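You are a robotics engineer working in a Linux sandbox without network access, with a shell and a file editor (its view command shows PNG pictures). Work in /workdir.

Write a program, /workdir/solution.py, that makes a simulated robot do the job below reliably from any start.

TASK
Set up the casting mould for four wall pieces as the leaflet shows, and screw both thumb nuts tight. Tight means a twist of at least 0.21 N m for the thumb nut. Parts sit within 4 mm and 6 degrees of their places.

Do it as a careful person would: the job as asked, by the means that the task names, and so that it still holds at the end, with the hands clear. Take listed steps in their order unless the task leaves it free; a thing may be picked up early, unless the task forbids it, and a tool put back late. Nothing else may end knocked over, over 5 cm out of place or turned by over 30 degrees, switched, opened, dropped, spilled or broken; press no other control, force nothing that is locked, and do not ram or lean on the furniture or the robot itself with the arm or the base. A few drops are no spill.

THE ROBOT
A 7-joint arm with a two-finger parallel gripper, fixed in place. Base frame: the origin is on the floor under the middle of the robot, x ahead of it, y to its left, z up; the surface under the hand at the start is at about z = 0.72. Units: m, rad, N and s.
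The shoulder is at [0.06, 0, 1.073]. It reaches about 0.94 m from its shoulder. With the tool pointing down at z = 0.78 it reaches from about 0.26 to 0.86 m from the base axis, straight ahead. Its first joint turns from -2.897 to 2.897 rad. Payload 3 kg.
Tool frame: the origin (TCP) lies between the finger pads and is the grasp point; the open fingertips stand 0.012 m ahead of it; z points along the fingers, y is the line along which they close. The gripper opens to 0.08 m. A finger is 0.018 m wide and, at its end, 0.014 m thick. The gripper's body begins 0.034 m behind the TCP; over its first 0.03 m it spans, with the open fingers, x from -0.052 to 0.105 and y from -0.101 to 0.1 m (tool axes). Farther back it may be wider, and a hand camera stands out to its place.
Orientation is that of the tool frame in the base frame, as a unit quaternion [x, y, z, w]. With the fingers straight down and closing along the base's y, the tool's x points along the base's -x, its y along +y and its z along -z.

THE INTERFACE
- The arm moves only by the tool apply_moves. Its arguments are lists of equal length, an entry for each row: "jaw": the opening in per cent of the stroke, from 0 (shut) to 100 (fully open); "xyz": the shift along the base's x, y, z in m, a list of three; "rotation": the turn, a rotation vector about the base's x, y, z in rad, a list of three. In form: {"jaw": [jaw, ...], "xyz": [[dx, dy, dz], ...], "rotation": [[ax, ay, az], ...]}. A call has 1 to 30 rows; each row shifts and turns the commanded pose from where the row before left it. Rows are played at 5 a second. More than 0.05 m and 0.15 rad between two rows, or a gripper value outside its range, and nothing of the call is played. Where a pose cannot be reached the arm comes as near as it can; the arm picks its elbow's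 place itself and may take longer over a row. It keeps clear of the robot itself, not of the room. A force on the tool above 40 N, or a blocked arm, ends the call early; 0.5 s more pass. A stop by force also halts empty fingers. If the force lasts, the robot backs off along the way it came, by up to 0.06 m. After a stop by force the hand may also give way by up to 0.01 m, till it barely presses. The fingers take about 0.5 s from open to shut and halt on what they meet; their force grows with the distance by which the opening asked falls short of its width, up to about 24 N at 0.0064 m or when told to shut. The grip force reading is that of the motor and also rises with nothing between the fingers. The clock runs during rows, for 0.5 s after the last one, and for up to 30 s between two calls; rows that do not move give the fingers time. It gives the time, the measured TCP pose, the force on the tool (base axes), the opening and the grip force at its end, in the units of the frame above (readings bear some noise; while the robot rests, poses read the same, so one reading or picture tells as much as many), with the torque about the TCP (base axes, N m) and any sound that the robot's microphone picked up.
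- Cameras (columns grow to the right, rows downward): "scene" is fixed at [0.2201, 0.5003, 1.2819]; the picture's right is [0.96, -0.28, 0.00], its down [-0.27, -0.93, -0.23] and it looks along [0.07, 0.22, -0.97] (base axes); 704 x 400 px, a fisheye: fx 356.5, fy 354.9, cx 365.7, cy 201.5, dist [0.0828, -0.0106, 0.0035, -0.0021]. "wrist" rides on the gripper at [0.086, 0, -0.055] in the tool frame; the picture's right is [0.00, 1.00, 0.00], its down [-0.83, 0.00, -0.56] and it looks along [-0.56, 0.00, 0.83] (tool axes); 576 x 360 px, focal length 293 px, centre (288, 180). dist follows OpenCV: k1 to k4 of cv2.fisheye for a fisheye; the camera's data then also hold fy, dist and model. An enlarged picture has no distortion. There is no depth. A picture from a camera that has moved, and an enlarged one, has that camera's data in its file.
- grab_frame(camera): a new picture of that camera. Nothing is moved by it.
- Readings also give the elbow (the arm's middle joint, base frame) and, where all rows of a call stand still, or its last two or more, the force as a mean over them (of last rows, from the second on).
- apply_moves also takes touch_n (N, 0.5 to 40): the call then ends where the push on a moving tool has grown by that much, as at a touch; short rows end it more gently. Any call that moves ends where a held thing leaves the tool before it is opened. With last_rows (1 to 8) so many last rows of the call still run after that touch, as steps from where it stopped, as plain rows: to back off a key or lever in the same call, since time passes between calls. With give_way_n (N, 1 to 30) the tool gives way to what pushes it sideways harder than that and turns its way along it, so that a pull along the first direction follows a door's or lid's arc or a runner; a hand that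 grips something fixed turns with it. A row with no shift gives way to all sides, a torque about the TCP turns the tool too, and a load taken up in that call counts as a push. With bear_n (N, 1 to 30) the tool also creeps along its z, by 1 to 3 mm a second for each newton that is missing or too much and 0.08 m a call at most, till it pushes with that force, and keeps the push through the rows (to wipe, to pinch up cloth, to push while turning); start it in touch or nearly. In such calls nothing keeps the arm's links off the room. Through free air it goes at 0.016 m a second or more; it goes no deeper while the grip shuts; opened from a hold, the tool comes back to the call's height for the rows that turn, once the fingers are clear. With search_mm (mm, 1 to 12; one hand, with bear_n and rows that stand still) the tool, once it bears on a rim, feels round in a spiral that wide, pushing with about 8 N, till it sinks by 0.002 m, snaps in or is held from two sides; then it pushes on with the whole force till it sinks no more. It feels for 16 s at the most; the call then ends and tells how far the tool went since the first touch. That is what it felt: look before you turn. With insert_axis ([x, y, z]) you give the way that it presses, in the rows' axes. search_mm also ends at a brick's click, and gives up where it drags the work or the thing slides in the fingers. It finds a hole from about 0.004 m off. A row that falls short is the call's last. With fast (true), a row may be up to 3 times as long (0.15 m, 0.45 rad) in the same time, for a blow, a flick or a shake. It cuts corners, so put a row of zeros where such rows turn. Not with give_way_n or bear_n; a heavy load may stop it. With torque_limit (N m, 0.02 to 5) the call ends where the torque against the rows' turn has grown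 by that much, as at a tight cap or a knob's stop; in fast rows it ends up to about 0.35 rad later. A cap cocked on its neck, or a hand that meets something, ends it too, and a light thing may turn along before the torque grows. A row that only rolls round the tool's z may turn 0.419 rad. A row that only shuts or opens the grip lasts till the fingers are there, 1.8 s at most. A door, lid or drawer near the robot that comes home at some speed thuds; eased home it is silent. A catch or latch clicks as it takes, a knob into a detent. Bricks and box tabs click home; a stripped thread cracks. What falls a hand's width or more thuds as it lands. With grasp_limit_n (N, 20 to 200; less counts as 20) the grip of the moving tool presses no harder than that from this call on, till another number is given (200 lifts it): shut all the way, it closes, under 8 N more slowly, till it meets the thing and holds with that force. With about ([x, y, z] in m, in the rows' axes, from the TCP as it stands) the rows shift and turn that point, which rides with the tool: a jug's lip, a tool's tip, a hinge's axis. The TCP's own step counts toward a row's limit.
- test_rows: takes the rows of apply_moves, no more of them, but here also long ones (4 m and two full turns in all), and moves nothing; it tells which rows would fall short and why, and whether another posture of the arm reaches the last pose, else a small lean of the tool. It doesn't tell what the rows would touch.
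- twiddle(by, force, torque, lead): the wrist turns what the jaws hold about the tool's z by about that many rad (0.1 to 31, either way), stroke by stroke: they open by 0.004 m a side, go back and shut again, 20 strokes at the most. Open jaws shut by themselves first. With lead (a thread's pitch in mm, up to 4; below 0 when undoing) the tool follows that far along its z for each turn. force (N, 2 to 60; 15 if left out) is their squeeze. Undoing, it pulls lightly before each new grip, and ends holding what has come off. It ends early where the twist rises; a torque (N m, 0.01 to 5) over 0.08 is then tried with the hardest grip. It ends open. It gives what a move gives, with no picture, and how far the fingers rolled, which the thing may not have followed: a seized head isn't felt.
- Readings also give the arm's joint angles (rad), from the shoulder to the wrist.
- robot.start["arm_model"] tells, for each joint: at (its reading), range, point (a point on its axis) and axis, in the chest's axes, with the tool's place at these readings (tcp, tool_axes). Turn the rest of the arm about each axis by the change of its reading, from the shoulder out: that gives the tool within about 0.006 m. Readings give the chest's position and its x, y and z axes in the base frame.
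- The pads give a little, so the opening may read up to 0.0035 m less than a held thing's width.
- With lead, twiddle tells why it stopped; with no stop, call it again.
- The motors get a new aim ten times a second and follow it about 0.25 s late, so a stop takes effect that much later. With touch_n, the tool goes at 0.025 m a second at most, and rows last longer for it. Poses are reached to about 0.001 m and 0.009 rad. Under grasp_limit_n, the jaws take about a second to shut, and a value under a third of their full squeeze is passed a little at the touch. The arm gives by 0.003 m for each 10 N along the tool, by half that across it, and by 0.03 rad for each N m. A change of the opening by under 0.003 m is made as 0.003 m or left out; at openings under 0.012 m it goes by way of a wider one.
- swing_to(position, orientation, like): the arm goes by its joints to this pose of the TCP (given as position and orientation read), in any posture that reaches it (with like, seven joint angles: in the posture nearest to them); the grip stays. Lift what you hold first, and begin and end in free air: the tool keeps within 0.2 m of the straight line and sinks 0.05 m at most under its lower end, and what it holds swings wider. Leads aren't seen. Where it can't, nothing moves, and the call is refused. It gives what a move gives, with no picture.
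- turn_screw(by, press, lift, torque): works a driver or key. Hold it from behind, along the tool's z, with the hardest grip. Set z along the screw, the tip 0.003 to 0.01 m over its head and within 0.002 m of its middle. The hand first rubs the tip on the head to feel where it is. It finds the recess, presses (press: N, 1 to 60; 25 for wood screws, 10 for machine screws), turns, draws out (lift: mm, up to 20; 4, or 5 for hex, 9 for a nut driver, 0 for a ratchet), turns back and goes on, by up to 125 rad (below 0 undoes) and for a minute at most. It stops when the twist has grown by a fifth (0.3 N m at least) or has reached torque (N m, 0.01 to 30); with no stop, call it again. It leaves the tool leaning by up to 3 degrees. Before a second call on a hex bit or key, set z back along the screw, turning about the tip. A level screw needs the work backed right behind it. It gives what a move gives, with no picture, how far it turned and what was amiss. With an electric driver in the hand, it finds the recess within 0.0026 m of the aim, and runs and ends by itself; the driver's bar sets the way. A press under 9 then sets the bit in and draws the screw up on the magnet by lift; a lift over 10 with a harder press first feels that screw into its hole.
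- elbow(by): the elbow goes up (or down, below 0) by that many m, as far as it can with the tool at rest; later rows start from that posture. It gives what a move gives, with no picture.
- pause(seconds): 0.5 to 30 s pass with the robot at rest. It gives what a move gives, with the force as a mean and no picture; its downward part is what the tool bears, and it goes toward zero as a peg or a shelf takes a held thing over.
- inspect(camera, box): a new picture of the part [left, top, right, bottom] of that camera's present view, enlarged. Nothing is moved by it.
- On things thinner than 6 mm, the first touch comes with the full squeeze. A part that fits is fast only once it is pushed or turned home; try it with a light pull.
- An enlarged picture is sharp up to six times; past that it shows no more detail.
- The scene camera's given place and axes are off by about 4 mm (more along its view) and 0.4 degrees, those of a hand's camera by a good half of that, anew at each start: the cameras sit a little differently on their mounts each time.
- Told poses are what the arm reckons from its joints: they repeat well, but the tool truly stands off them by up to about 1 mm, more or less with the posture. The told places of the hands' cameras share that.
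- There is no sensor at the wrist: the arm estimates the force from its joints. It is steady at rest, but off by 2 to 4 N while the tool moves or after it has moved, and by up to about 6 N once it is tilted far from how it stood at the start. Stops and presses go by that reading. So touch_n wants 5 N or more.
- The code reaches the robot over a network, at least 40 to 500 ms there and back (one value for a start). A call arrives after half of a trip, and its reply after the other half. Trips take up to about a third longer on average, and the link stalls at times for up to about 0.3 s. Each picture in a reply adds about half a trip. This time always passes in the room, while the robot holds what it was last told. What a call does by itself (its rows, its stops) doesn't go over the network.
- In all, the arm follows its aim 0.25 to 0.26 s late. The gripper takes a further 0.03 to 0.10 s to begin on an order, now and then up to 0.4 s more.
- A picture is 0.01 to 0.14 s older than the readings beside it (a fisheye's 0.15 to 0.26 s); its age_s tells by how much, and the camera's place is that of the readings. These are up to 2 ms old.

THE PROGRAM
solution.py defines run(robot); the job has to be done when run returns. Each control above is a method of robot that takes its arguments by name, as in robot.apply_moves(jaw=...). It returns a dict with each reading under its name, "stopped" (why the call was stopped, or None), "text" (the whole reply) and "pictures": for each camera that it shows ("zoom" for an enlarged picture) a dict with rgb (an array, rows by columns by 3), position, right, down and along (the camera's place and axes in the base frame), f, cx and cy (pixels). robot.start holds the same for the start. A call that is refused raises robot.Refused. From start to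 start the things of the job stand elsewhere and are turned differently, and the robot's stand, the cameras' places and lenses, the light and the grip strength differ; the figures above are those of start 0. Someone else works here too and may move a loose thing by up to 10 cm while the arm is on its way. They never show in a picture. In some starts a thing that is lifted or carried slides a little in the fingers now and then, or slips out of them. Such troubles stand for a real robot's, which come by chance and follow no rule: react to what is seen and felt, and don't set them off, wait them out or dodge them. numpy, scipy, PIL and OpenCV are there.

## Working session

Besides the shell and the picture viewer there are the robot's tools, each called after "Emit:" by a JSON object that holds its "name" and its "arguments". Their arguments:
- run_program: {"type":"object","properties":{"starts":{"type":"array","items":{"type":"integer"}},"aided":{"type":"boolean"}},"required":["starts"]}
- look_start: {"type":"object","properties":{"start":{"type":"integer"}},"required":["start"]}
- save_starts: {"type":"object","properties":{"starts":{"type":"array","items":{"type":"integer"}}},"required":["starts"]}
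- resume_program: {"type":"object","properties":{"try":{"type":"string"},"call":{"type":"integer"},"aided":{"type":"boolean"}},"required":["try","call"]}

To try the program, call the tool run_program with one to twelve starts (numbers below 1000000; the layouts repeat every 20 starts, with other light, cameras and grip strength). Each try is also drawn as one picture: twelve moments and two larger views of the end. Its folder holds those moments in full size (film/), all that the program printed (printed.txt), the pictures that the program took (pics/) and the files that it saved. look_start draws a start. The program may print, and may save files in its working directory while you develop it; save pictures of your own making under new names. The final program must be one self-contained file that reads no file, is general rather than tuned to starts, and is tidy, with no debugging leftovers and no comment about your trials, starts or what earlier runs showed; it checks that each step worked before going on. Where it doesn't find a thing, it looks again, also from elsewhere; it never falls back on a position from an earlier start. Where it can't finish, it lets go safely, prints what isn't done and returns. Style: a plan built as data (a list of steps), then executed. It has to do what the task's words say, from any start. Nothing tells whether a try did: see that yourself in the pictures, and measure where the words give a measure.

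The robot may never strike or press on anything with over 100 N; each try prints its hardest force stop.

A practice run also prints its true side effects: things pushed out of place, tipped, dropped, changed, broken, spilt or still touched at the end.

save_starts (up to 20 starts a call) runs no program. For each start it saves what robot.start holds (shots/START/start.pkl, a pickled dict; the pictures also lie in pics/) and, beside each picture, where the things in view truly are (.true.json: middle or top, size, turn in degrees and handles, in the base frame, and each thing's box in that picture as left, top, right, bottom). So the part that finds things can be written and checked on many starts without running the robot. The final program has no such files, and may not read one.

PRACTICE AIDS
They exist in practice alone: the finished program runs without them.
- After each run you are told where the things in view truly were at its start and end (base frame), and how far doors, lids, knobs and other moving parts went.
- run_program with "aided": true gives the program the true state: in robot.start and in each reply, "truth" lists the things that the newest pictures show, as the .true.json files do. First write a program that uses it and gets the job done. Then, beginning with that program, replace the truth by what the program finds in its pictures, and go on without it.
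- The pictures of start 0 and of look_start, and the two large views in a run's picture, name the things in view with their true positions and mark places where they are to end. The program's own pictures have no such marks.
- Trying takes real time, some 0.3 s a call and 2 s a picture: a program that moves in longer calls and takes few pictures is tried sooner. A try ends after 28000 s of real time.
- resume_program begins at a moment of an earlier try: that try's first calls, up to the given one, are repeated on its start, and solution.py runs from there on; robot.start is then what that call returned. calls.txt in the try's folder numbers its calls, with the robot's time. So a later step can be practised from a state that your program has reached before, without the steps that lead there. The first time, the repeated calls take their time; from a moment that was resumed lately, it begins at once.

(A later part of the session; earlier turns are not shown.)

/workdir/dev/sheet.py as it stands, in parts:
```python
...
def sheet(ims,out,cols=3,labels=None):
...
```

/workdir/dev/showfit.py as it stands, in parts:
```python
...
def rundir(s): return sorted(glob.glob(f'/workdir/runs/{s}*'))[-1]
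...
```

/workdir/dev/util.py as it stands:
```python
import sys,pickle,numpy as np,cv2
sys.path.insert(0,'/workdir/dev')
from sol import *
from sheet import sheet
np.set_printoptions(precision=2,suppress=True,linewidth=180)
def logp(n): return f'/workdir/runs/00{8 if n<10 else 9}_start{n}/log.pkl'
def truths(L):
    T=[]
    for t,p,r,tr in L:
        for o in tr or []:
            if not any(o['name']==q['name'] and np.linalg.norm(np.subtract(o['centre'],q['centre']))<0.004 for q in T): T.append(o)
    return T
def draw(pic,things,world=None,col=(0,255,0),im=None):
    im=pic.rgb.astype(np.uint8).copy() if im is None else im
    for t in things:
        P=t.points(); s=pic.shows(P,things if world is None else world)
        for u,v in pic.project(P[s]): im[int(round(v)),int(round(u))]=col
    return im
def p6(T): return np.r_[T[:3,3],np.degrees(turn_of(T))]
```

```bash
cd /workdir/dev && python - <<'E'
from showfit import *
ims=[]
for s in('017_start19','017_start23'):
    run=rundir(s); F=sorted(glob.glob(run+'/pics/*_wrist.png'),key=lambda f:int(f.split('/')[-1].split('_')[0]))[-3:]
    ims+=[np.array(Image.open(f).convert('RGB')) for f in F]
sheet(ims,'/tmp/s.png',3,list('abcdef'))
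E
```

```text
(no output)
```

View /tmp/s.png

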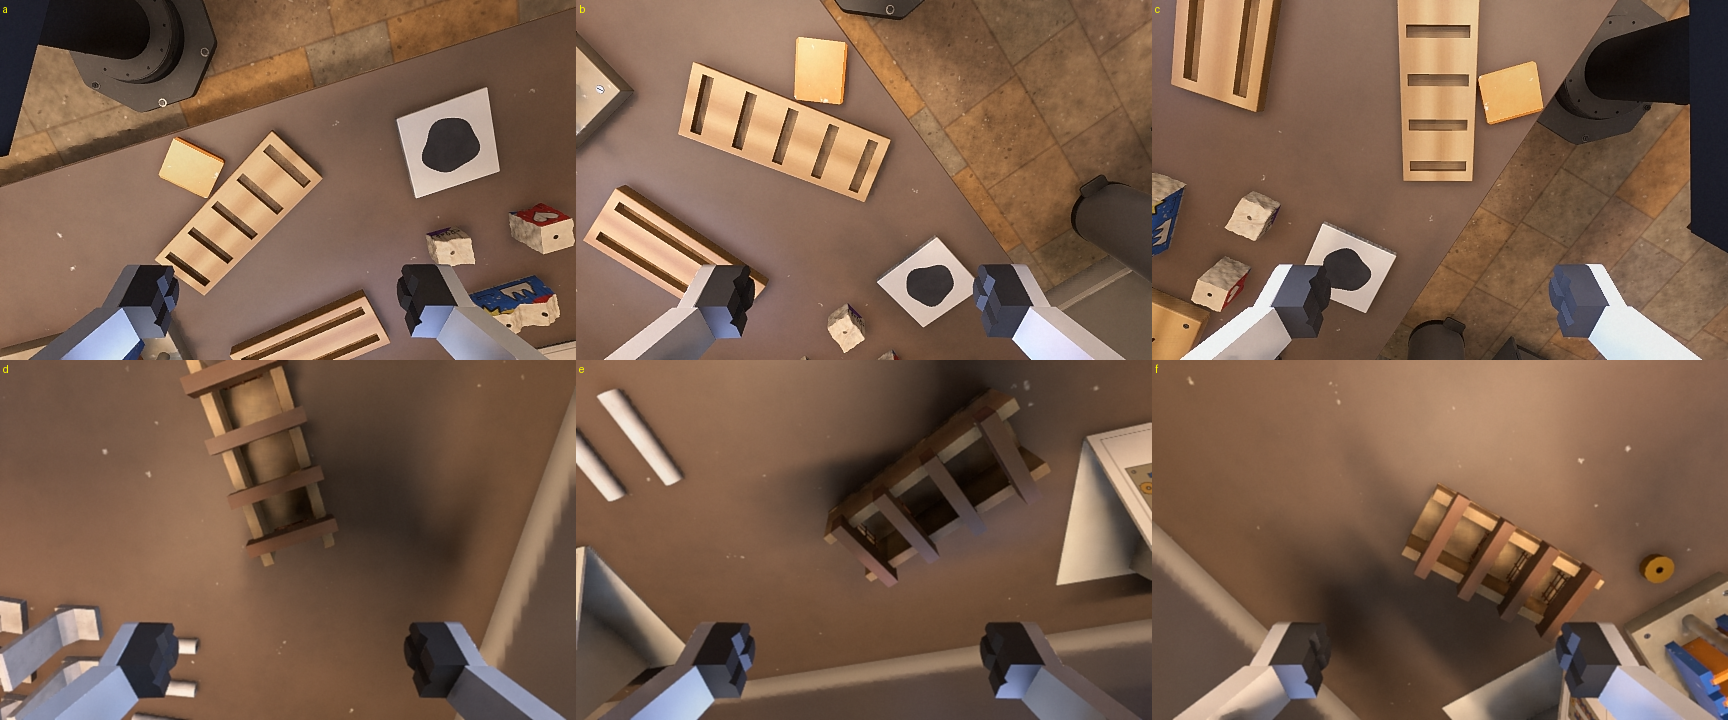

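```bash
cd /workdir && wc -l src/*.py dev/* && cat src/a_geometry.py src/b_vision.py
```

```text
   280 src/a_geometry.py
   244 src/b_vision.py
   109 src/c_arm.py
   568 src/d_job.py
     2 dev/build.sh
     1 dev/cal0.pkl
     2 dev/cal1.pkl
    31 dev/explore_head.py
    15 dev/geo.py
   288 dev/lay.pkl
    11 dev/layouts.py
    13 dev/m1.py
    11 dev/m2.py
    20 dev/m3.py
   127 dev/meas.py
     2 dev/mk.sh
    10 dev/sheet.py
    12 dev/show_survey.py
    29 dev/showfit.py
  1201 dev/sol.py
    37 dev/state.py
    19 dev/summ.py
    25 dev/t_cal.py
    17 dev/t_clut.py
    14 dev/t_lay.py
    21 dev/t_map.py
    20 dev/t_rel.py
    16 dev/t_search.py
    31 dev/t_sv.py
    19 dev/util.py
    60 dev/z_log.py
    19 dev/z_probe.py
    30 dev/z_survey.py
  3304 total
"""Sets up the casting mould: two sides, five plates, four cages, the clamp bar and two thumb nuts.

Every thing is found by fitting a wire model of it to pictures of the wrist camera. The job is the
list PLAN; each of its steps is checked in a picture before the next one begins.
Lengths are in mm, angles in rad, and poses are 4 x 4 matrices in the robot's base frame.
"""
import functools
import itertools
from dataclasses import dataclass

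import cv2
import numpy as np
from scipy import fft
from scipy.ndimage import gaussian_filter1d
from scipy.spatial.transform import Rotation

PI = np.pi


# ---------------------------------------------------------------- poses

def pose(x=0.0, y=0.0, z=0.0, rx=0.0, ry=0.0, rz=0.0):
    """A shift, and a turn given as a rotation vector."""
    T = np.eye(4)
    T[:3, :3] = Rotation.from_rotvec([rx, ry, rz]).as_matrix()
    T[:3, 3] = x, y, z
    return T


def inv(T):
    return np.linalg.inv(T)


def carry(T, points):
    return np.asarray(points) @ T[:3, :3].T + T[:3, 3]


def turn_of(T):
    return Rotation.from_matrix(T[:3, :3]).as_rotvec()


def yaw_of(T):
    return np.arctan2(T[1, 0] - T[0, 1], T[0, 0] + T[1, 1])


def wrap(angle, period=2 * PI):
    return (angle + period / 2) % period - period / 2


def raised(T, height):
    return pose(z=height) @ T


def norm(v):
    return np.linalg.norm(v, axis=-1)


def near(a, b, distance, angle):
    return norm((a - b)[:3, 3]) < distance and norm(turn_of(inv(a) @ b)) < angle


DOWN = pose(ry=PI)                       # fingers straight down, closing along y
CAMERA_PITCH = 0.597
MOUNT = pose(85.7, 0, -55, ry=-CAMERA_PITCH) @ pose(rz=PI / 2)


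def tool_pose(point, yaw, tilt=0.0):
    """The tool at a point; with a tilt its fingers point out along the yaw, away from the camera."""
    return pose(*point, rz=yaw) @ pose(ry=-tilt) @ DOWN


# ---------------------------------------------------------------- wire models

def loop(points):
    return list(zip(points, points[1:] + points[:1]))


def rectangle(x, y, z, a, b):
    return loop([(x - a, y - b, z), (x + a, y - b, z), (x + a, y + b, z), (x - a, y + b, z)])


def ring(x, y, z, radius, corners=16):
    angles = np.arange(corners) * 2 * PI / corners
    return loop([(x + radius * np.cos(a), y + radius * np.sin(a), z) for a in angles])


def uprights(x, y, a, b, low, high):
    return [((x + i, y + j, low), (x + i, y + j, high)) for i in (-a, a) for j in (-b, b)]


def frame(x, y, a, b, low, high):
    return rectangle(x, y, low, a, b) + rectangle(x, y, high, a, b) + uprights(x, y, a, b, low, high)


def block(x, y, a, b, low, high):
    return [((x - a, y - b, low), (x + a, y + b, high))]


class Shape:
    """Points along a thing's edges with their directions, and boxes that fill it."""

    def __init__(self, name, edges, boxes, spacing=2.0):
        edges = np.array(edges, float)
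        span = edges[:, 1] - edges[:, 0]
        counts = np.maximum(1, np.round(norm(span) / spacing)).astype(int)
        edge = np.repeat(np.arange(len(edges)), counts)
        share = np.concatenate([(np.arange(n) + 0.5) / n for n in counts])
        self.name = name
        self.points = edges[edge, 0] + span[edge] * share[:, None]
        self.tangents = (span / norm(span)[:, None])[edge]
        self.boxes = np.array(boxes, float)
        self.corners = np.array([c for box in self.boxes for c in itertools.product(*box.T)])
        self.probes = np.concatenate([self.corners, self.boxes.mean(1), self.points[::max(1, round(8 / spacing))]])
        self.radius = norm(self.corners).max()


BASE_HEIGHT, SLOT_Y, STUD_X, STUD_TIP = 20.0, 31.0, 104.0, 85.0


def base_shape():
    """Origin in the middle of its top; x along the slots."""
    edges = frame(0, 0, 125, 62, -BASE_HEIGHT, 0)
    boxes = block(0, 0, 125, 62, -BASE_HEIGHT, -12) + block(0, 0, 125, 24.8, -12, 0)
    for s in (-1, 1):
        edges += rectangle(0, s * SLOT_Y, 0, 88.2, 6.2) + rectangle(0, s * SLOT_Y, -12, 88.2, 6.2)
        edges += ring(s * STUD_X, 0, 64, 8) + ring(s * STUD_X, 0, STUD_TIP, 3.1, 12)
        edges += ring(s * 112, 48, 0.2, 3.7, 12) + ring(s * 112, -48, 0.2, 3.7, 12)
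        boxes += block(0, s * 49.6, 125, 12.4, -12, 0) + block(s * 106.6, 0, 18.4, 62, -12, 0)
        boxes += block(s * STUD_X, 0, 7, 7, 0, 64) + block(s * STUD_X, 0, 3.5, 3.5, 64, STUD_TIP)
    return Shape("base", edges, boxes)


def side_shape():
    """Like every part, it has its origin in the middle of its top and is gripped along y.

    The grooves face +y.
    """
    edges = uprights(0, 0, 88, 6, -60, 0) + rectangle(0, 0, -61, 88, 6)
    boxes = block(0, -2.5, 88, 3.5, -62, -8) + block(0, 0, 88, 6, -62, -50)
    for x in range(-72, 73, 36):
        left, right = (-88 if x == -72 else x - 11.75), (88 if x == 72 else x + 11.75)
        outline = [(left, -6), (right, -6), (right, 6), (x + 5.2, 6), (x + 5.2, 1),
                   (x - 5.2, 1), (x - 5.2, 6), (left, 6)]
        edges += loop([(u, v, 0) for u, v in outline]) + rectangle(x, 3.5, -50, 5.2, 2.5)
        edges += [((u, 6, 0), (u, 6, -50)) for u in (x - 5.2, x + 5.2)]
        boxes += [((left, -6, -8), (right, 1, 0)), ((left, 1, -50), (x - 5.2, 6, 0)),
                  ((x + 5.2, 1, -50), (right, 6, 0))]
    for x in range(-54, 55, 36):
        edges += rectangle(x, 0, -8, 6.25, 6) + uprights(x, 0, 6.25, 6, -8, 0)
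        boxes += block(x, 0, 12.8, 6, -50, -8)
    return Shape("side", edges, boxes)


def plate_shape():
    edges = rectangle(0, 0, 0, 26.9, 3.5) + frame(0, 0, 29.4, 5, -47.5, -2.5)
    edges += rectangle(0, 0, -50, 26.9, 3.5)
    return Shape("plate", edges, block(0, 0, 29.4, 5, -47.5, -2.5) + block(0, 0, 26.9, 3.5, -50, 0), 1.5)


def cage_shape():
    edges = rectangle(0, 0, 0, 42, 6) + uprights(0, 0, 42, 6, -19, 0) + rectangle(0, 0, -22, 42, 4.5)[1::2]
    return Shape("cage", edges, block(0, 0, 42, 6, -19, 0) + block(0, 0, 42, 4.5, -22, -19), 1.5)


def bar_shape():
    edges = frame(0, 0, 118, 11, -12, 0) + ring(STUD_X, 0, 0, 4.9, 24) + ring(-STUD_X, 0, 0, 4.9, 24)
    return Shape("bar", edges, block(0, 0, 118, 11, -12, 0))


def nut_shape():
    """Twelve flats, two of which face along y."""
    rim = np.array(ring(0, 0, 0, 16.05, 12) + ring(0, 0, -16, 16.05, 12))
    edges = list(carry(pose(rz=PI / 12), rim)) + ring(0, 0, 0, 4.3, 20)
    boxes = [b for a, c in ((15.5, 4.1), (11.3, 11.3), (4.1, 15.5)) for b in block(0, 0, a, c, -16, 0)]
    return Shape("nut", edges, boxes, 1.5)


def tray_shape(name, a, b, height):
    """Like every holder, it has its origin in the middle of its foot."""
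    return Shape(name, frame(0, 0, a, b, 0, height), block(0, 0, a, b, 0, height))


def rack_shape():
    edges = rectangle(0, 0, 0, 95, 37)
    boxes = block(0, 0, 95, 37, 0, 5)
    for y in (-31, 31):
        edges += rectangle(0, y, 52, 95, 5) + uprights(0, y, 95, 5, 5, 52)
        boxes += block(0, y, 95, 5, 0, 52)
    return Shape("cage holder", edges, boxes)


BASE, SIDE, PLATE, CAGE, BAR, NUT = (make() for make in (
    base_shape, side_shape, plate_shape, cage_shape, bar_shape, nut_shape))
ACROSS = pose(rz=PI / 2)

# What stands on the table at the start: each kit is a list of shapes and their poses in it.
KITS = {
    "base": [(BASE, pose(z=BASE_HEIGHT))],
    "side": [(tray_shape("side holder", 100, 42, 15), pose()),
             (SIDE, pose(0, -24, 67)), (SIDE, pose(0, 24, 67, rz=PI))],
    "plate": [(tray_shape("plate holder", 105, 38, 14.5), pose())]
    + [(PLATE, pose(x, 0, 55) @ ACROSS) for x in (-88, -44, 0, 44, 88)],
    "cage": [(rack_shape(), pose())] + [(CAGE, pose(x, 0, 68) @ ACROSS) for x in (-72, -24, 24, 72)],
    "bar": [(BAR, pose(z=12))],
    "nut": [(NUT, pose(z=16))],
    "leaflet": [(Shape("leaflet", [((-210, 0, 1), (210, 0, 1))], block(0, 1, 210, 1, 0, 1), 4), pose()),
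                (Shape("leaflet", [((x, 0, 0), (x, 0, 297)) for x in (-210, 210)],
                       block(0, 2, 210, 2, 0, 297), 4), pose(rx=-0.47))],
}


@dataclass(eq=False)
class Thing:
    shape: Shape
    pose: np.ndarray

    def points(self):
        return carry(self.pose, self.shape.points)

    def hides(self, points, eye):
        """Which of the points this thing hides from the eye."""
        back = inv(self.pose)
        start = carry(back, points)[:, None]
        ray = carry(back, eye) - start + 1e-9
        a = (self.shape.boxes[:, 0] + 0.2 - start) / ray
        b = (self.shape.boxes[:, 1] - 0.2 - start) / ray
        enter, leave = np.minimum(a, b).max(-1), np.maximum(a, b).min(-1)
        return ((leave > np.maximum(enter, 0)) & (enter < 1)).any(1)

    def distances(self, points):
        """How far each point is from this thing; below zero inside it."""
        points = carry(inv(self.pose), points)[:, None]
        gap = np.maximum(self.shape.boxes[:, 0] - points, points - self.shape.boxes[:, 1])
        return (norm(np.maximum(gap, 0)) + np.minimum(gap.max(-1), 0)).min(1)

    def distance(self, other):
        if norm((self.pose - other.pose)[:3, 3]) > self.shape.radius + other.shape.radius + 30:
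            return 30.0
        return min(a.distances(carry(b.pose, b.shape.probes)).min() for a, b in ((self, other), (other, self)))


def kit(name, at=np.eye(4)):
    return [Thing(shape, at @ place) for shape, place in KITS[name]]


def edges_of(things):
    return (np.concatenate([t.points() for t in things]),
            np.concatenate([t.shape.tangents @ t.pose[:3, :3].T for t in things]))


def shift(things, motion):
    for thing in things:
        thing.pose = motion @ thing.pose


@functools.lru_cache(maxsize=None)
def fingers(gap):
    """The two fingers at this opening, in the tool's frame."""
    boxes = []
    for s in (-1, 1):
        for low, high, thick in ((-6, 12, 14), (-14, -6, 18.5), (-24, -14, 23), (-40, -24, 27)):
            boxes += block(0, s * (gap + thick) / 2, 9 if low == -6 else 10.5, thick / 2, low, high)
    return Shape("fingers", [e for s in (-1, 1) for e in frame(0, s * (gap / 2 + 7), 9, 7, -6, 12)], boxes, 9)


def body_shape():
    """The gripper's body, the camera and the wrist, in the tool's frame."""
    parts = [(0, 0, 22, 103, -70, -34), (0, 0, 33, 104, -105, -70), (26.5, 0, 80, 16, -115, -44),
             (0, 0, 62, 62, -260, -105)]
    return Shape("body", [e for p in parts[:3] for e in frame(*p)], [b for p in parts for b in block(*p)], 15)


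BODY = body_shape()


def visible(points, eye, things):
    seen = np.ones(len(points), bool)
    for thing in things:
        seen[seen] = ~thing.hides(points[seen], eye)
    return seen


# ---------------------------------------------------------------- vision

class Picture:
    """A picture of the wrist camera. The lens thing's pose is the error of the camera's mount."""

    def __init__(self, data, gap, lens):
        self.rgb = data["rgb"].astype(np.float32)
        self.size = np.array(self.rgb.shape[1::-1])
        self.f, self.centre = data["f"], np.array([data["cx"], data["cy"]]) - 0.5
        axes = np.column_stack([data[key] for key in ("right", "down", "along")])
        self.told = pose(*np.multiply(data["position"], 1000), *Rotation.from_matrix(axes).as_rotvec())
        self.tool = self.told @ inv(MOUNT)
        self.fingers = Thing(fingers(round(gap)), self.tool)
        self.lens = lens

    @property
    def camera(self):
        return self.told @ self.lens.pose

    def project(self, points):
        q = carry(inv(self.camera), points)
        return self.centre + self.f * q[..., :2] / np.maximum(q[..., 2:], 1)

    def scale(self, points):
        """Pixels to the mm at these points."""
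        return self.f / np.maximum(carry(inv(self.camera), points)[..., 2], 1)

    def shows(self, points, world, margin=5):
        uv = self.project(points)
        seen = ((uv > margin) & (uv < self.size - margin)).all(1)
        seen[seen] = visible(points[seen], self.camera[:3, 3], [self.fingers, *world])
        return seen

    def normals(self, points, tangents):
        along = self.project(points + 0.1 * tangents) - self.project(points)
        return along[:, ::-1] * [1, -1] / (norm(along)[:, None] + 1e-9)

    def unmasked(self):
        """1 where the fingers leave the view free."""
        mask = np.ones(self.rgb.shape[:2], np.uint8)
        for box in self.fingers.shape.corners.reshape(-1, 8, 3):
            outline = cv2.convexHull(self.project(carry(self.tool, box)).astype(np.int32))
            cv2.fillConvexPoly(mask, outline, 0)
        return cv2.erode(mask, np.ones((9, 9), np.uint8))


def lookup(image, uv):
    """The image's values at an array of pixel positions; zero outside."""
    flat = uv.reshape(len(uv), -1, 2).astype(np.float32)
    return cv2.remap(image, flat, None, cv2.INTER_LINEAR).reshape(uv.shape[:-1] + image.shape[2:])


def slopes(image):
    return (cv2.Sobel(image, cv2.CV_32F, 1, 0) + 1j * cv2.Sobel(image, cv2.CV_32F, 0, 1)) / 8


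def edge_field(image, faint):
    """exp(2i x the direction across the edge) wherever the image has an edge that is not faint."""
    square = (slopes(image) ** 2).sum(-1)
    return square / (np.abs(square) + faint ** 2)


def plan_views(pictures, height, corner, cells, cell):
    """Each picture laid onto a level plane, with a mask of the cells that it covers."""
    grid = np.array([[cell, 0, corner[0]], [0, cell, corner[1]], [0, 0, height], [0, 0, 1]])
    for picture in pictures:
        lens = np.array([[picture.f, 0, picture.centre[0]], [0, picture.f, picture.centre[1]], [0, 0, 1]])
        warp = dict(M=lens @ inv(picture.camera)[:3] @ grid, dsize=tuple(cells),
                    flags=cv2.INTER_LINEAR | cv2.WARP_INVERSE_MAP)
        blur = 0.6 * cell * picture.f / (picture.camera[2, 3] - height)
        yield (cv2.warpPerspective(cv2.GaussianBlur(picture.rgb, (0, 0), blur), **warp),
               cv2.erode(cv2.warpPerspective(picture.unmasked(), **warp), np.ones((5, 5), np.uint8)))


def plan_edges(pictures, *plane):
    """The mean edge field of the pictures on a level plane."""
    total, count = 0, 0
    for image, covered in plan_views(pictures, *plane):
        total, count = total + covered * edge_field(image, 5.0), count + covered
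    return (total / np.maximum(count, 1)).astype(np.complex64)


def busy_spots(pictures, height, centre, reach, cell=3.0):
    """Points at this height through which no picture sees a plain surface."""
    corner, cells = centre[:2] - reach, [int(2 * reach / cell)] * 2
    busy, count = True, 0
    for image, covered in plan_views(pictures, height, corner, cells, cell):
        sharp = covered * (np.abs(edge_field(image, 14.0)) > 0.5)
        busy, count = busy & (cv2.dilate(sharp, np.ones((5, 5), np.uint8)) >= covered), count + covered
    solid = cv2.erode((busy & (count >= 2)).astype(np.uint8), np.ones((3, 3), np.uint8))
    rows, columns = np.nonzero(solid[::2, ::2])
    return np.column_stack([corner[0] + 2 * cell * columns, corner[1] + 2 * cell * rows, rows * 0 + height])


def search(things, pictures, table, centre, reach, yaws, cell, count=4):
    """Looks for a group of things, modelled about the origin, standing within reach of the centre.

    Returns the likeliest (score, pose) pairs.
    """
    points, tangents = edges_of(things)
    keep = np.abs(tangents[:, 2]) < 0.3
    for x, y in itertools.product((-2e4, 2e4), repeat=2):
        keep &= visible(points, [x, y, 1e5], things)
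    spots, turns = points[keep, :2] @ [1, 1j], (tangents[keep, :2] @ [1j, -1]) ** 2
    heights = points[keep, 2]
    layer = np.round((heights.max() - heights) / 7)
    layers = [layer == k for k in np.unique(layer) if np.mean(layer == k) > 0.1]
    half = np.broadcast_to(reach, 2) + np.abs(spots).max()
    cells = [fft.next_fast_len(int(2 * h / cell) + 2) for h in half]
    corner = np.asarray(centre[:2]) - half
    spectra = [fft.fft2(plan_edges(pictures, table + np.median(heights[k]), corner, cells, cell))
               for k in layers]
    best, best_yaw = np.full(cells[::-1], -1.0, np.float32), np.zeros(cells[::-1])
    for yaw in yaws:
        product = 0
        for k, spectrum in zip(layers, spectra):
            at = np.round(spots[k] * np.exp(1j * yaw) / cell)
            template = np.zeros(cells[::-1], np.complex64)
            np.add.at(template, (at.imag.astype(int), at.real.astype(int)), turns[k] * np.exp(2j * yaw))
            product = product + spectrum * np.conj(fft.fft2(template))
        score = fft.ifft2(product).real / np.sum(layers)
        best_yaw[score > best] = yaw
        best = np.maximum(best, score)
    x, y = np.meshgrid(corner[0] + cell * np.arange(cells[0]), corner[1] + cell * np.arange(cells[1]))
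    best[(np.abs(np.dstack([x, y]) - centre[:2]) > reach).any(-1)] = -1
    found = []
    for _ in range(count):
        peak = np.unravel_index(best.argmax(), best.shape)
        found.append((best[peak], pose(x[peak], y[peak], table, rz=best_yaw[peak])))
        best[np.hypot(x - x[peak], y - y[peak]) < 25] = -1
    return found


def scan(things, pictures, world, pivot=np.eye(4), **spans):
    """Moves a group of things to the best pose of a grid round a pivot, given in its first member's frame.

    Each span is (reach, step) for a shift along, or a turn about, one of the pivot's axes.
    """
    steps = [spans.get(axis, (0, 1)) for axis in ("x", "y", "z", "rx", "ry", "rz")]
    axes = [np.arange(-round(reach / step), round(reach / step) + 1) * step for reach, step in steps]
    grid = np.array(list(itertools.product(*axes)))
    turns = Rotation.from_rotvec(grid[:, 3:]).as_matrix()
    anchor = things[0].pose @ pivot
    points, tangents = edges_of(things)
    coarseness = max(step for reach, step in steps[:3] if reach)
    score = np.zeros(len(grid))
    for picture in pictures:
        seen = np.flatnonzero(picture.shows(points, world))
        if len(seen) < 10:
            continue
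        chosen = seen[np.linspace(0, len(seen) - 1, min(len(seen), 250)).astype(int)]
        blur = max(0.7, 0.3 * coarseness * np.median(picture.scale(points[chosen])))
        field = edge_field(cv2.GaussianBlur(picture.rgb, (0, 0), blur), 5.0 / max(blur, 1) ** 0.7)
        field = np.dstack([field.real, field.imag]).astype(np.float32)
        across = (picture.normals(points[chosen], tangents[chosen]) @ [1, 1j]) ** 2
        moved = carry(inv(anchor), points[chosen]) @ turns.transpose(0, 2, 1) + grid[:, None, :3]
        found = lookup(field, picture.project(carry(anchor, moved)))
        score += (found * np.column_stack([across.real, across.imag])).sum(-1).mean(1) * len(seen)
    shift(things, anchor @ pose(*grid[score.argmax()]) @ inv(anchor))


@dataclass
class Marks:
    """Model points that a picture shows, and the edges that it has next to them."""
    picture: Picture
    points: np.ndarray
    normals: np.ndarray
    pixels: np.ndarray
    weights: np.ndarray
    misses: np.ndarray

    @classmethod
    def find(cls, things, picture, world, reach):
        points, tangents = edges_of(things)
        seen = picture.shows(points, world)
        if seen.sum() < 3:
            return None
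        points, normals = points[seen], picture.normals(points[seen], tangents[seen])
        uv, scale = picture.project(points), picture.scale(points)
        limit = np.clip(reach * scale, 1.5, 25)[:, None]
        offsets = np.arange(-int(limit.max()) - 5, int(limit.max()) + 5.1, 0.5)
        lines = uv[:, None] + normals[:, None] * offsets[:, None]
        beside = (normals[:, ::-1] * [1, -1] * np.clip(0.35 * scale, 0.5, 1.5)[:, None])[:, None]
        profile = np.mean([lookup(picture.rgb, np.clip(lines + k * beside, 0, picture.size - 1))
                           for k in range(-2, 3)], 0)
        slope = 2 * norm(gaussian_filter1d(profile, 1.6, axis=1, order=1))
        before, here, after = slope[:, :-2], slope[:, 1:-1], slope[:, 2:]
        peaks = (here >= before) & (here > after) & (np.abs(offsets[1:-1]) <= limit)
        merit = peaks * np.minimum(here, 20) * np.exp(-(offsets[1:-1] / limit) ** 2)
        at = np.arange(len(points)), merit.argmax(1)
        offset = offsets[1:-1][at[1]] + 0.25 * (before - after)[at] / ((before + after - 2 * here)[at] - 1e-9)
        weights = peaks[at] * np.clip((here[at] - 2.5) / 8, 0, 1)
        offset = np.where(peaks[at], offset, 0)
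        misses = np.where(weights > 0.1, np.abs(offset) / np.maximum(0.5 * scale, 0.8), np.inf)
        return cls(picture, carry(inv(things[0].pose), points), normals, uv + normals * offset[:, None],
                   weights, misses)

    def equations(self, anchor, pivot):
        """The misfits, and how they change with moves about the pivot and with the camera's pose."""
        to_camera, points = inv(self.picture.camera) @ anchor @ pivot, carry(inv(pivot), self.points)
        q = carry(to_camera, points)
        flat = q[:, :2] / q[:, 2:]
        misfit = ((self.picture.centre + self.picture.f * flat - self.pixels) * self.normals).sum(1)
        g = self.picture.f / q[:, 2:] * np.column_stack([self.normals, -(self.normals * flat).sum(1)])
        h = g @ to_camera[:3, :3]
        return misfit, np.hstack([h, np.cross(points, h), -g, -np.cross(q, g)])


def marks_of(things, pictures, world, reach):
    return [m for m in (Marks.find(things, p, world, reach) for p in pictures) if m]


def fit(things, pictures, world, freedom, reaches=(1.5, 0.9, 0.6), lens_freedom=(0,) * 6, given=None,
        pivot=np.eye(4)):
    """Fits a group of things to the edges in the pictures, or to the given marks.

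    freedom tells how far the group may be off, along and about the pivot's axes.
    Returns the share of its visible edges that the pictures bear out.
    """
    stiffness = 1 / np.maximum(np.r_[freedom, lens_freedom], 1e-7) ** 2
    lens, moved = pictures[0].lens, np.zeros(12)
    for reach in reaches:
        marks = given or marks_of(things, pictures, world, reach)
        for _ in range(4):
            normal, drive = np.diag(stiffness), stiffness * moved
            for m in marks:
                misfit, rates = m.equations(things[0].pose, pivot)
                slack = np.maximum(0.3 * reach * m.picture.scale(carry(things[0].pose, m.points)), 0.6)
                weighted = rates.T * (0.25 * m.weights / (1 + (misfit / slack) ** 2))
                normal, drive = normal + weighted @ rates, drive + weighted @ misfit
            step = -np.linalg.solve(normal, drive)
            anchor = things[0].pose @ pivot
            shift(things, anchor @ pose(*step[:6]) @ inv(anchor))
            lens.pose = lens.pose @ pose(*step[6:])
            moved += step
    return support(things, pictures, world)


def support(things, pictures, world):
    """The share of the things' visible edges that the pictures bear out."""
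    marks = marks_of(things, pictures, world, 1.5)
    return sum((m.misses < 1).sum() for m in marks) / max(sum(len(m.misses) for m in marks), 30)
```

```bash
cd /workdir && cat src/c_arm.py
```

```text
# ---------------------------------------------------------------- the arm

class Trouble(Exception):
    """The job can't go on."""


class Setback(Exception):
    """This go at a step has failed; the step can be begun anew."""


SHOULDER = np.array([60.0, 0.0, 1073.0])
ROLL_MIDDLE, ROLL_ROOM = 0.82, 2.75      # the last joint's range, as the tool's yaw from the radial


def bearing(point):
    return np.arctan2(point[1], point[0] - SHOULDER[0])


def roll_of(tool):
    return wrap(yaw_of(tool @ DOWN) - bearing(tool[:3, 3]) - ROLL_MIDDLE)


def stretch(tool):
    """The distance from the shoulder to the wrist; the straight arm spans 720."""
    x, y, z = carry(inv(tool), SHOULDER) + [0, 0, 207]
    return np.hypot(np.hypot(x, y) - 88, z)


def line(start, goal, step):
    """Poses along a straight line, turning the way round that the last joint allows."""
    yaw_a, yaw_b = (roll_of(T) + bearing(T[:3, 3]) + ROLL_MIDDLE for T in (start, goal))
    lean_a, lean_b = pose(rz=-yaw_a) @ start, pose(rz=-yaw_b) @ goal
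    lean = turn_of(inv(lean_a) @ lean_b)
    way = goal[:3, 3] - start[:3, 3]
    count = int(max(norm(way) / step, (abs(yaw_b - yaw_a) + norm(lean)) / 0.13)) + 1
    poses = []
    for share in np.linspace(0, 1, count + 1):
        T = pose(rz=yaw_a + share * (yaw_b - yaw_a)) @ lean_a @ pose(0, 0, 0, *(share * lean))
        T[:3, 3] = start[:3, 3] + share * way
        poses.append(T)
    return poses


class Arm:
    """The robot's controls, in poses and mm."""

    def __init__(self, robot):
        self.robot = robot
        self.lens = Thing(None, np.eye(4))
        self.note(robot.start)
        self.aim, self.opening = self.pose, self.gap

    def note(self, reply):
        turn = Rotation.from_quat(reply["orientation"]).as_rotvec()
        self.pose = pose(*np.multiply(reply["position"], 1000), *turn)
        self.gap = reply["finger_gap"] * 1000
        return reply

    def rows(self, poses):
        pairs = list(zip(poses, poses[1:]))
        return dict(jaw=[float(np.clip(self.opening / 0.8, 0, 100))] * len(pairs),
                    xyz=[((b - a)[:3, 3] / 1000).tolist() for a, b in pairs],
                    rotation=[turn_of(b @ inv(a)).tolist() for a, b in pairs])

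    def follow(self, poses, **options):
        """Moves through the poses. Returns why it was stopped, or None."""
        poses = poses + poses[-1:]
        for first in range(0, len(poses) - 1, 30):
            reply = self.note(self.robot.apply_moves(**self.rows(poses[first:first + 31]), **options))
            if reply["stopped"]:
                self.aim = self.pose
                return reply["stopped"]
        miss = inv(poses[-1]) @ self.pose
        self.aim = poses[-1] @ pose(*0.3 * miss[:3, 3], *0.3 * turn_of(miss))
        return None if near(self.pose, poses[-1], 6, 0.04) else "the pose is out of reach"

    def move(self, goal, step=40, **options):
        return self.follow(line(self.aim, goal, step), **options)

    def settle(self, goal):
        """Takes out what a move has left of the way to the goal."""
        for _ in range(3):
            if near(self.pose, goal, 0.7, 0.006) or self.follow(line(self.pose, goal, 10)):
                return

    def grip(self, opening):
        self.opening = opening
        self.note(self.robot.apply_moves(**self.rows([self.aim] * 4)))

    def twiddle(self, **options):
        reply = self.note(self.robot.twiddle(**options))
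        self.aim, self.opening = self.pose, self.gap
        return reply

    def look(self, *subjects):
        """A picture, and an enlarged one of each set of points."""
        whole = Picture(self.robot.grab_frame(camera="wrist")["pictures"]["wrist"], self.gap, self.lens)
        pictures = [whole]
        for points in subjects:
            uv = whole.project(points[whole.shows(points, [], 0)])
            if len(uv):
                share = np.clip((np.ptp(uv, axis=0) + 30) / whole.size, 0.2, 0.6).max()
                half = whole.size * share / 2
                middle = np.clip((uv.min(0) + uv.max(0)) / 2, half, whole.size - half)
                reply = self.robot.inspect(camera="wrist", box=np.r_[middle - half, middle + half].tolist())
                pictures.append(Picture(reply["pictures"]["zoom"], self.gap, self.lens))
        return pictures
```

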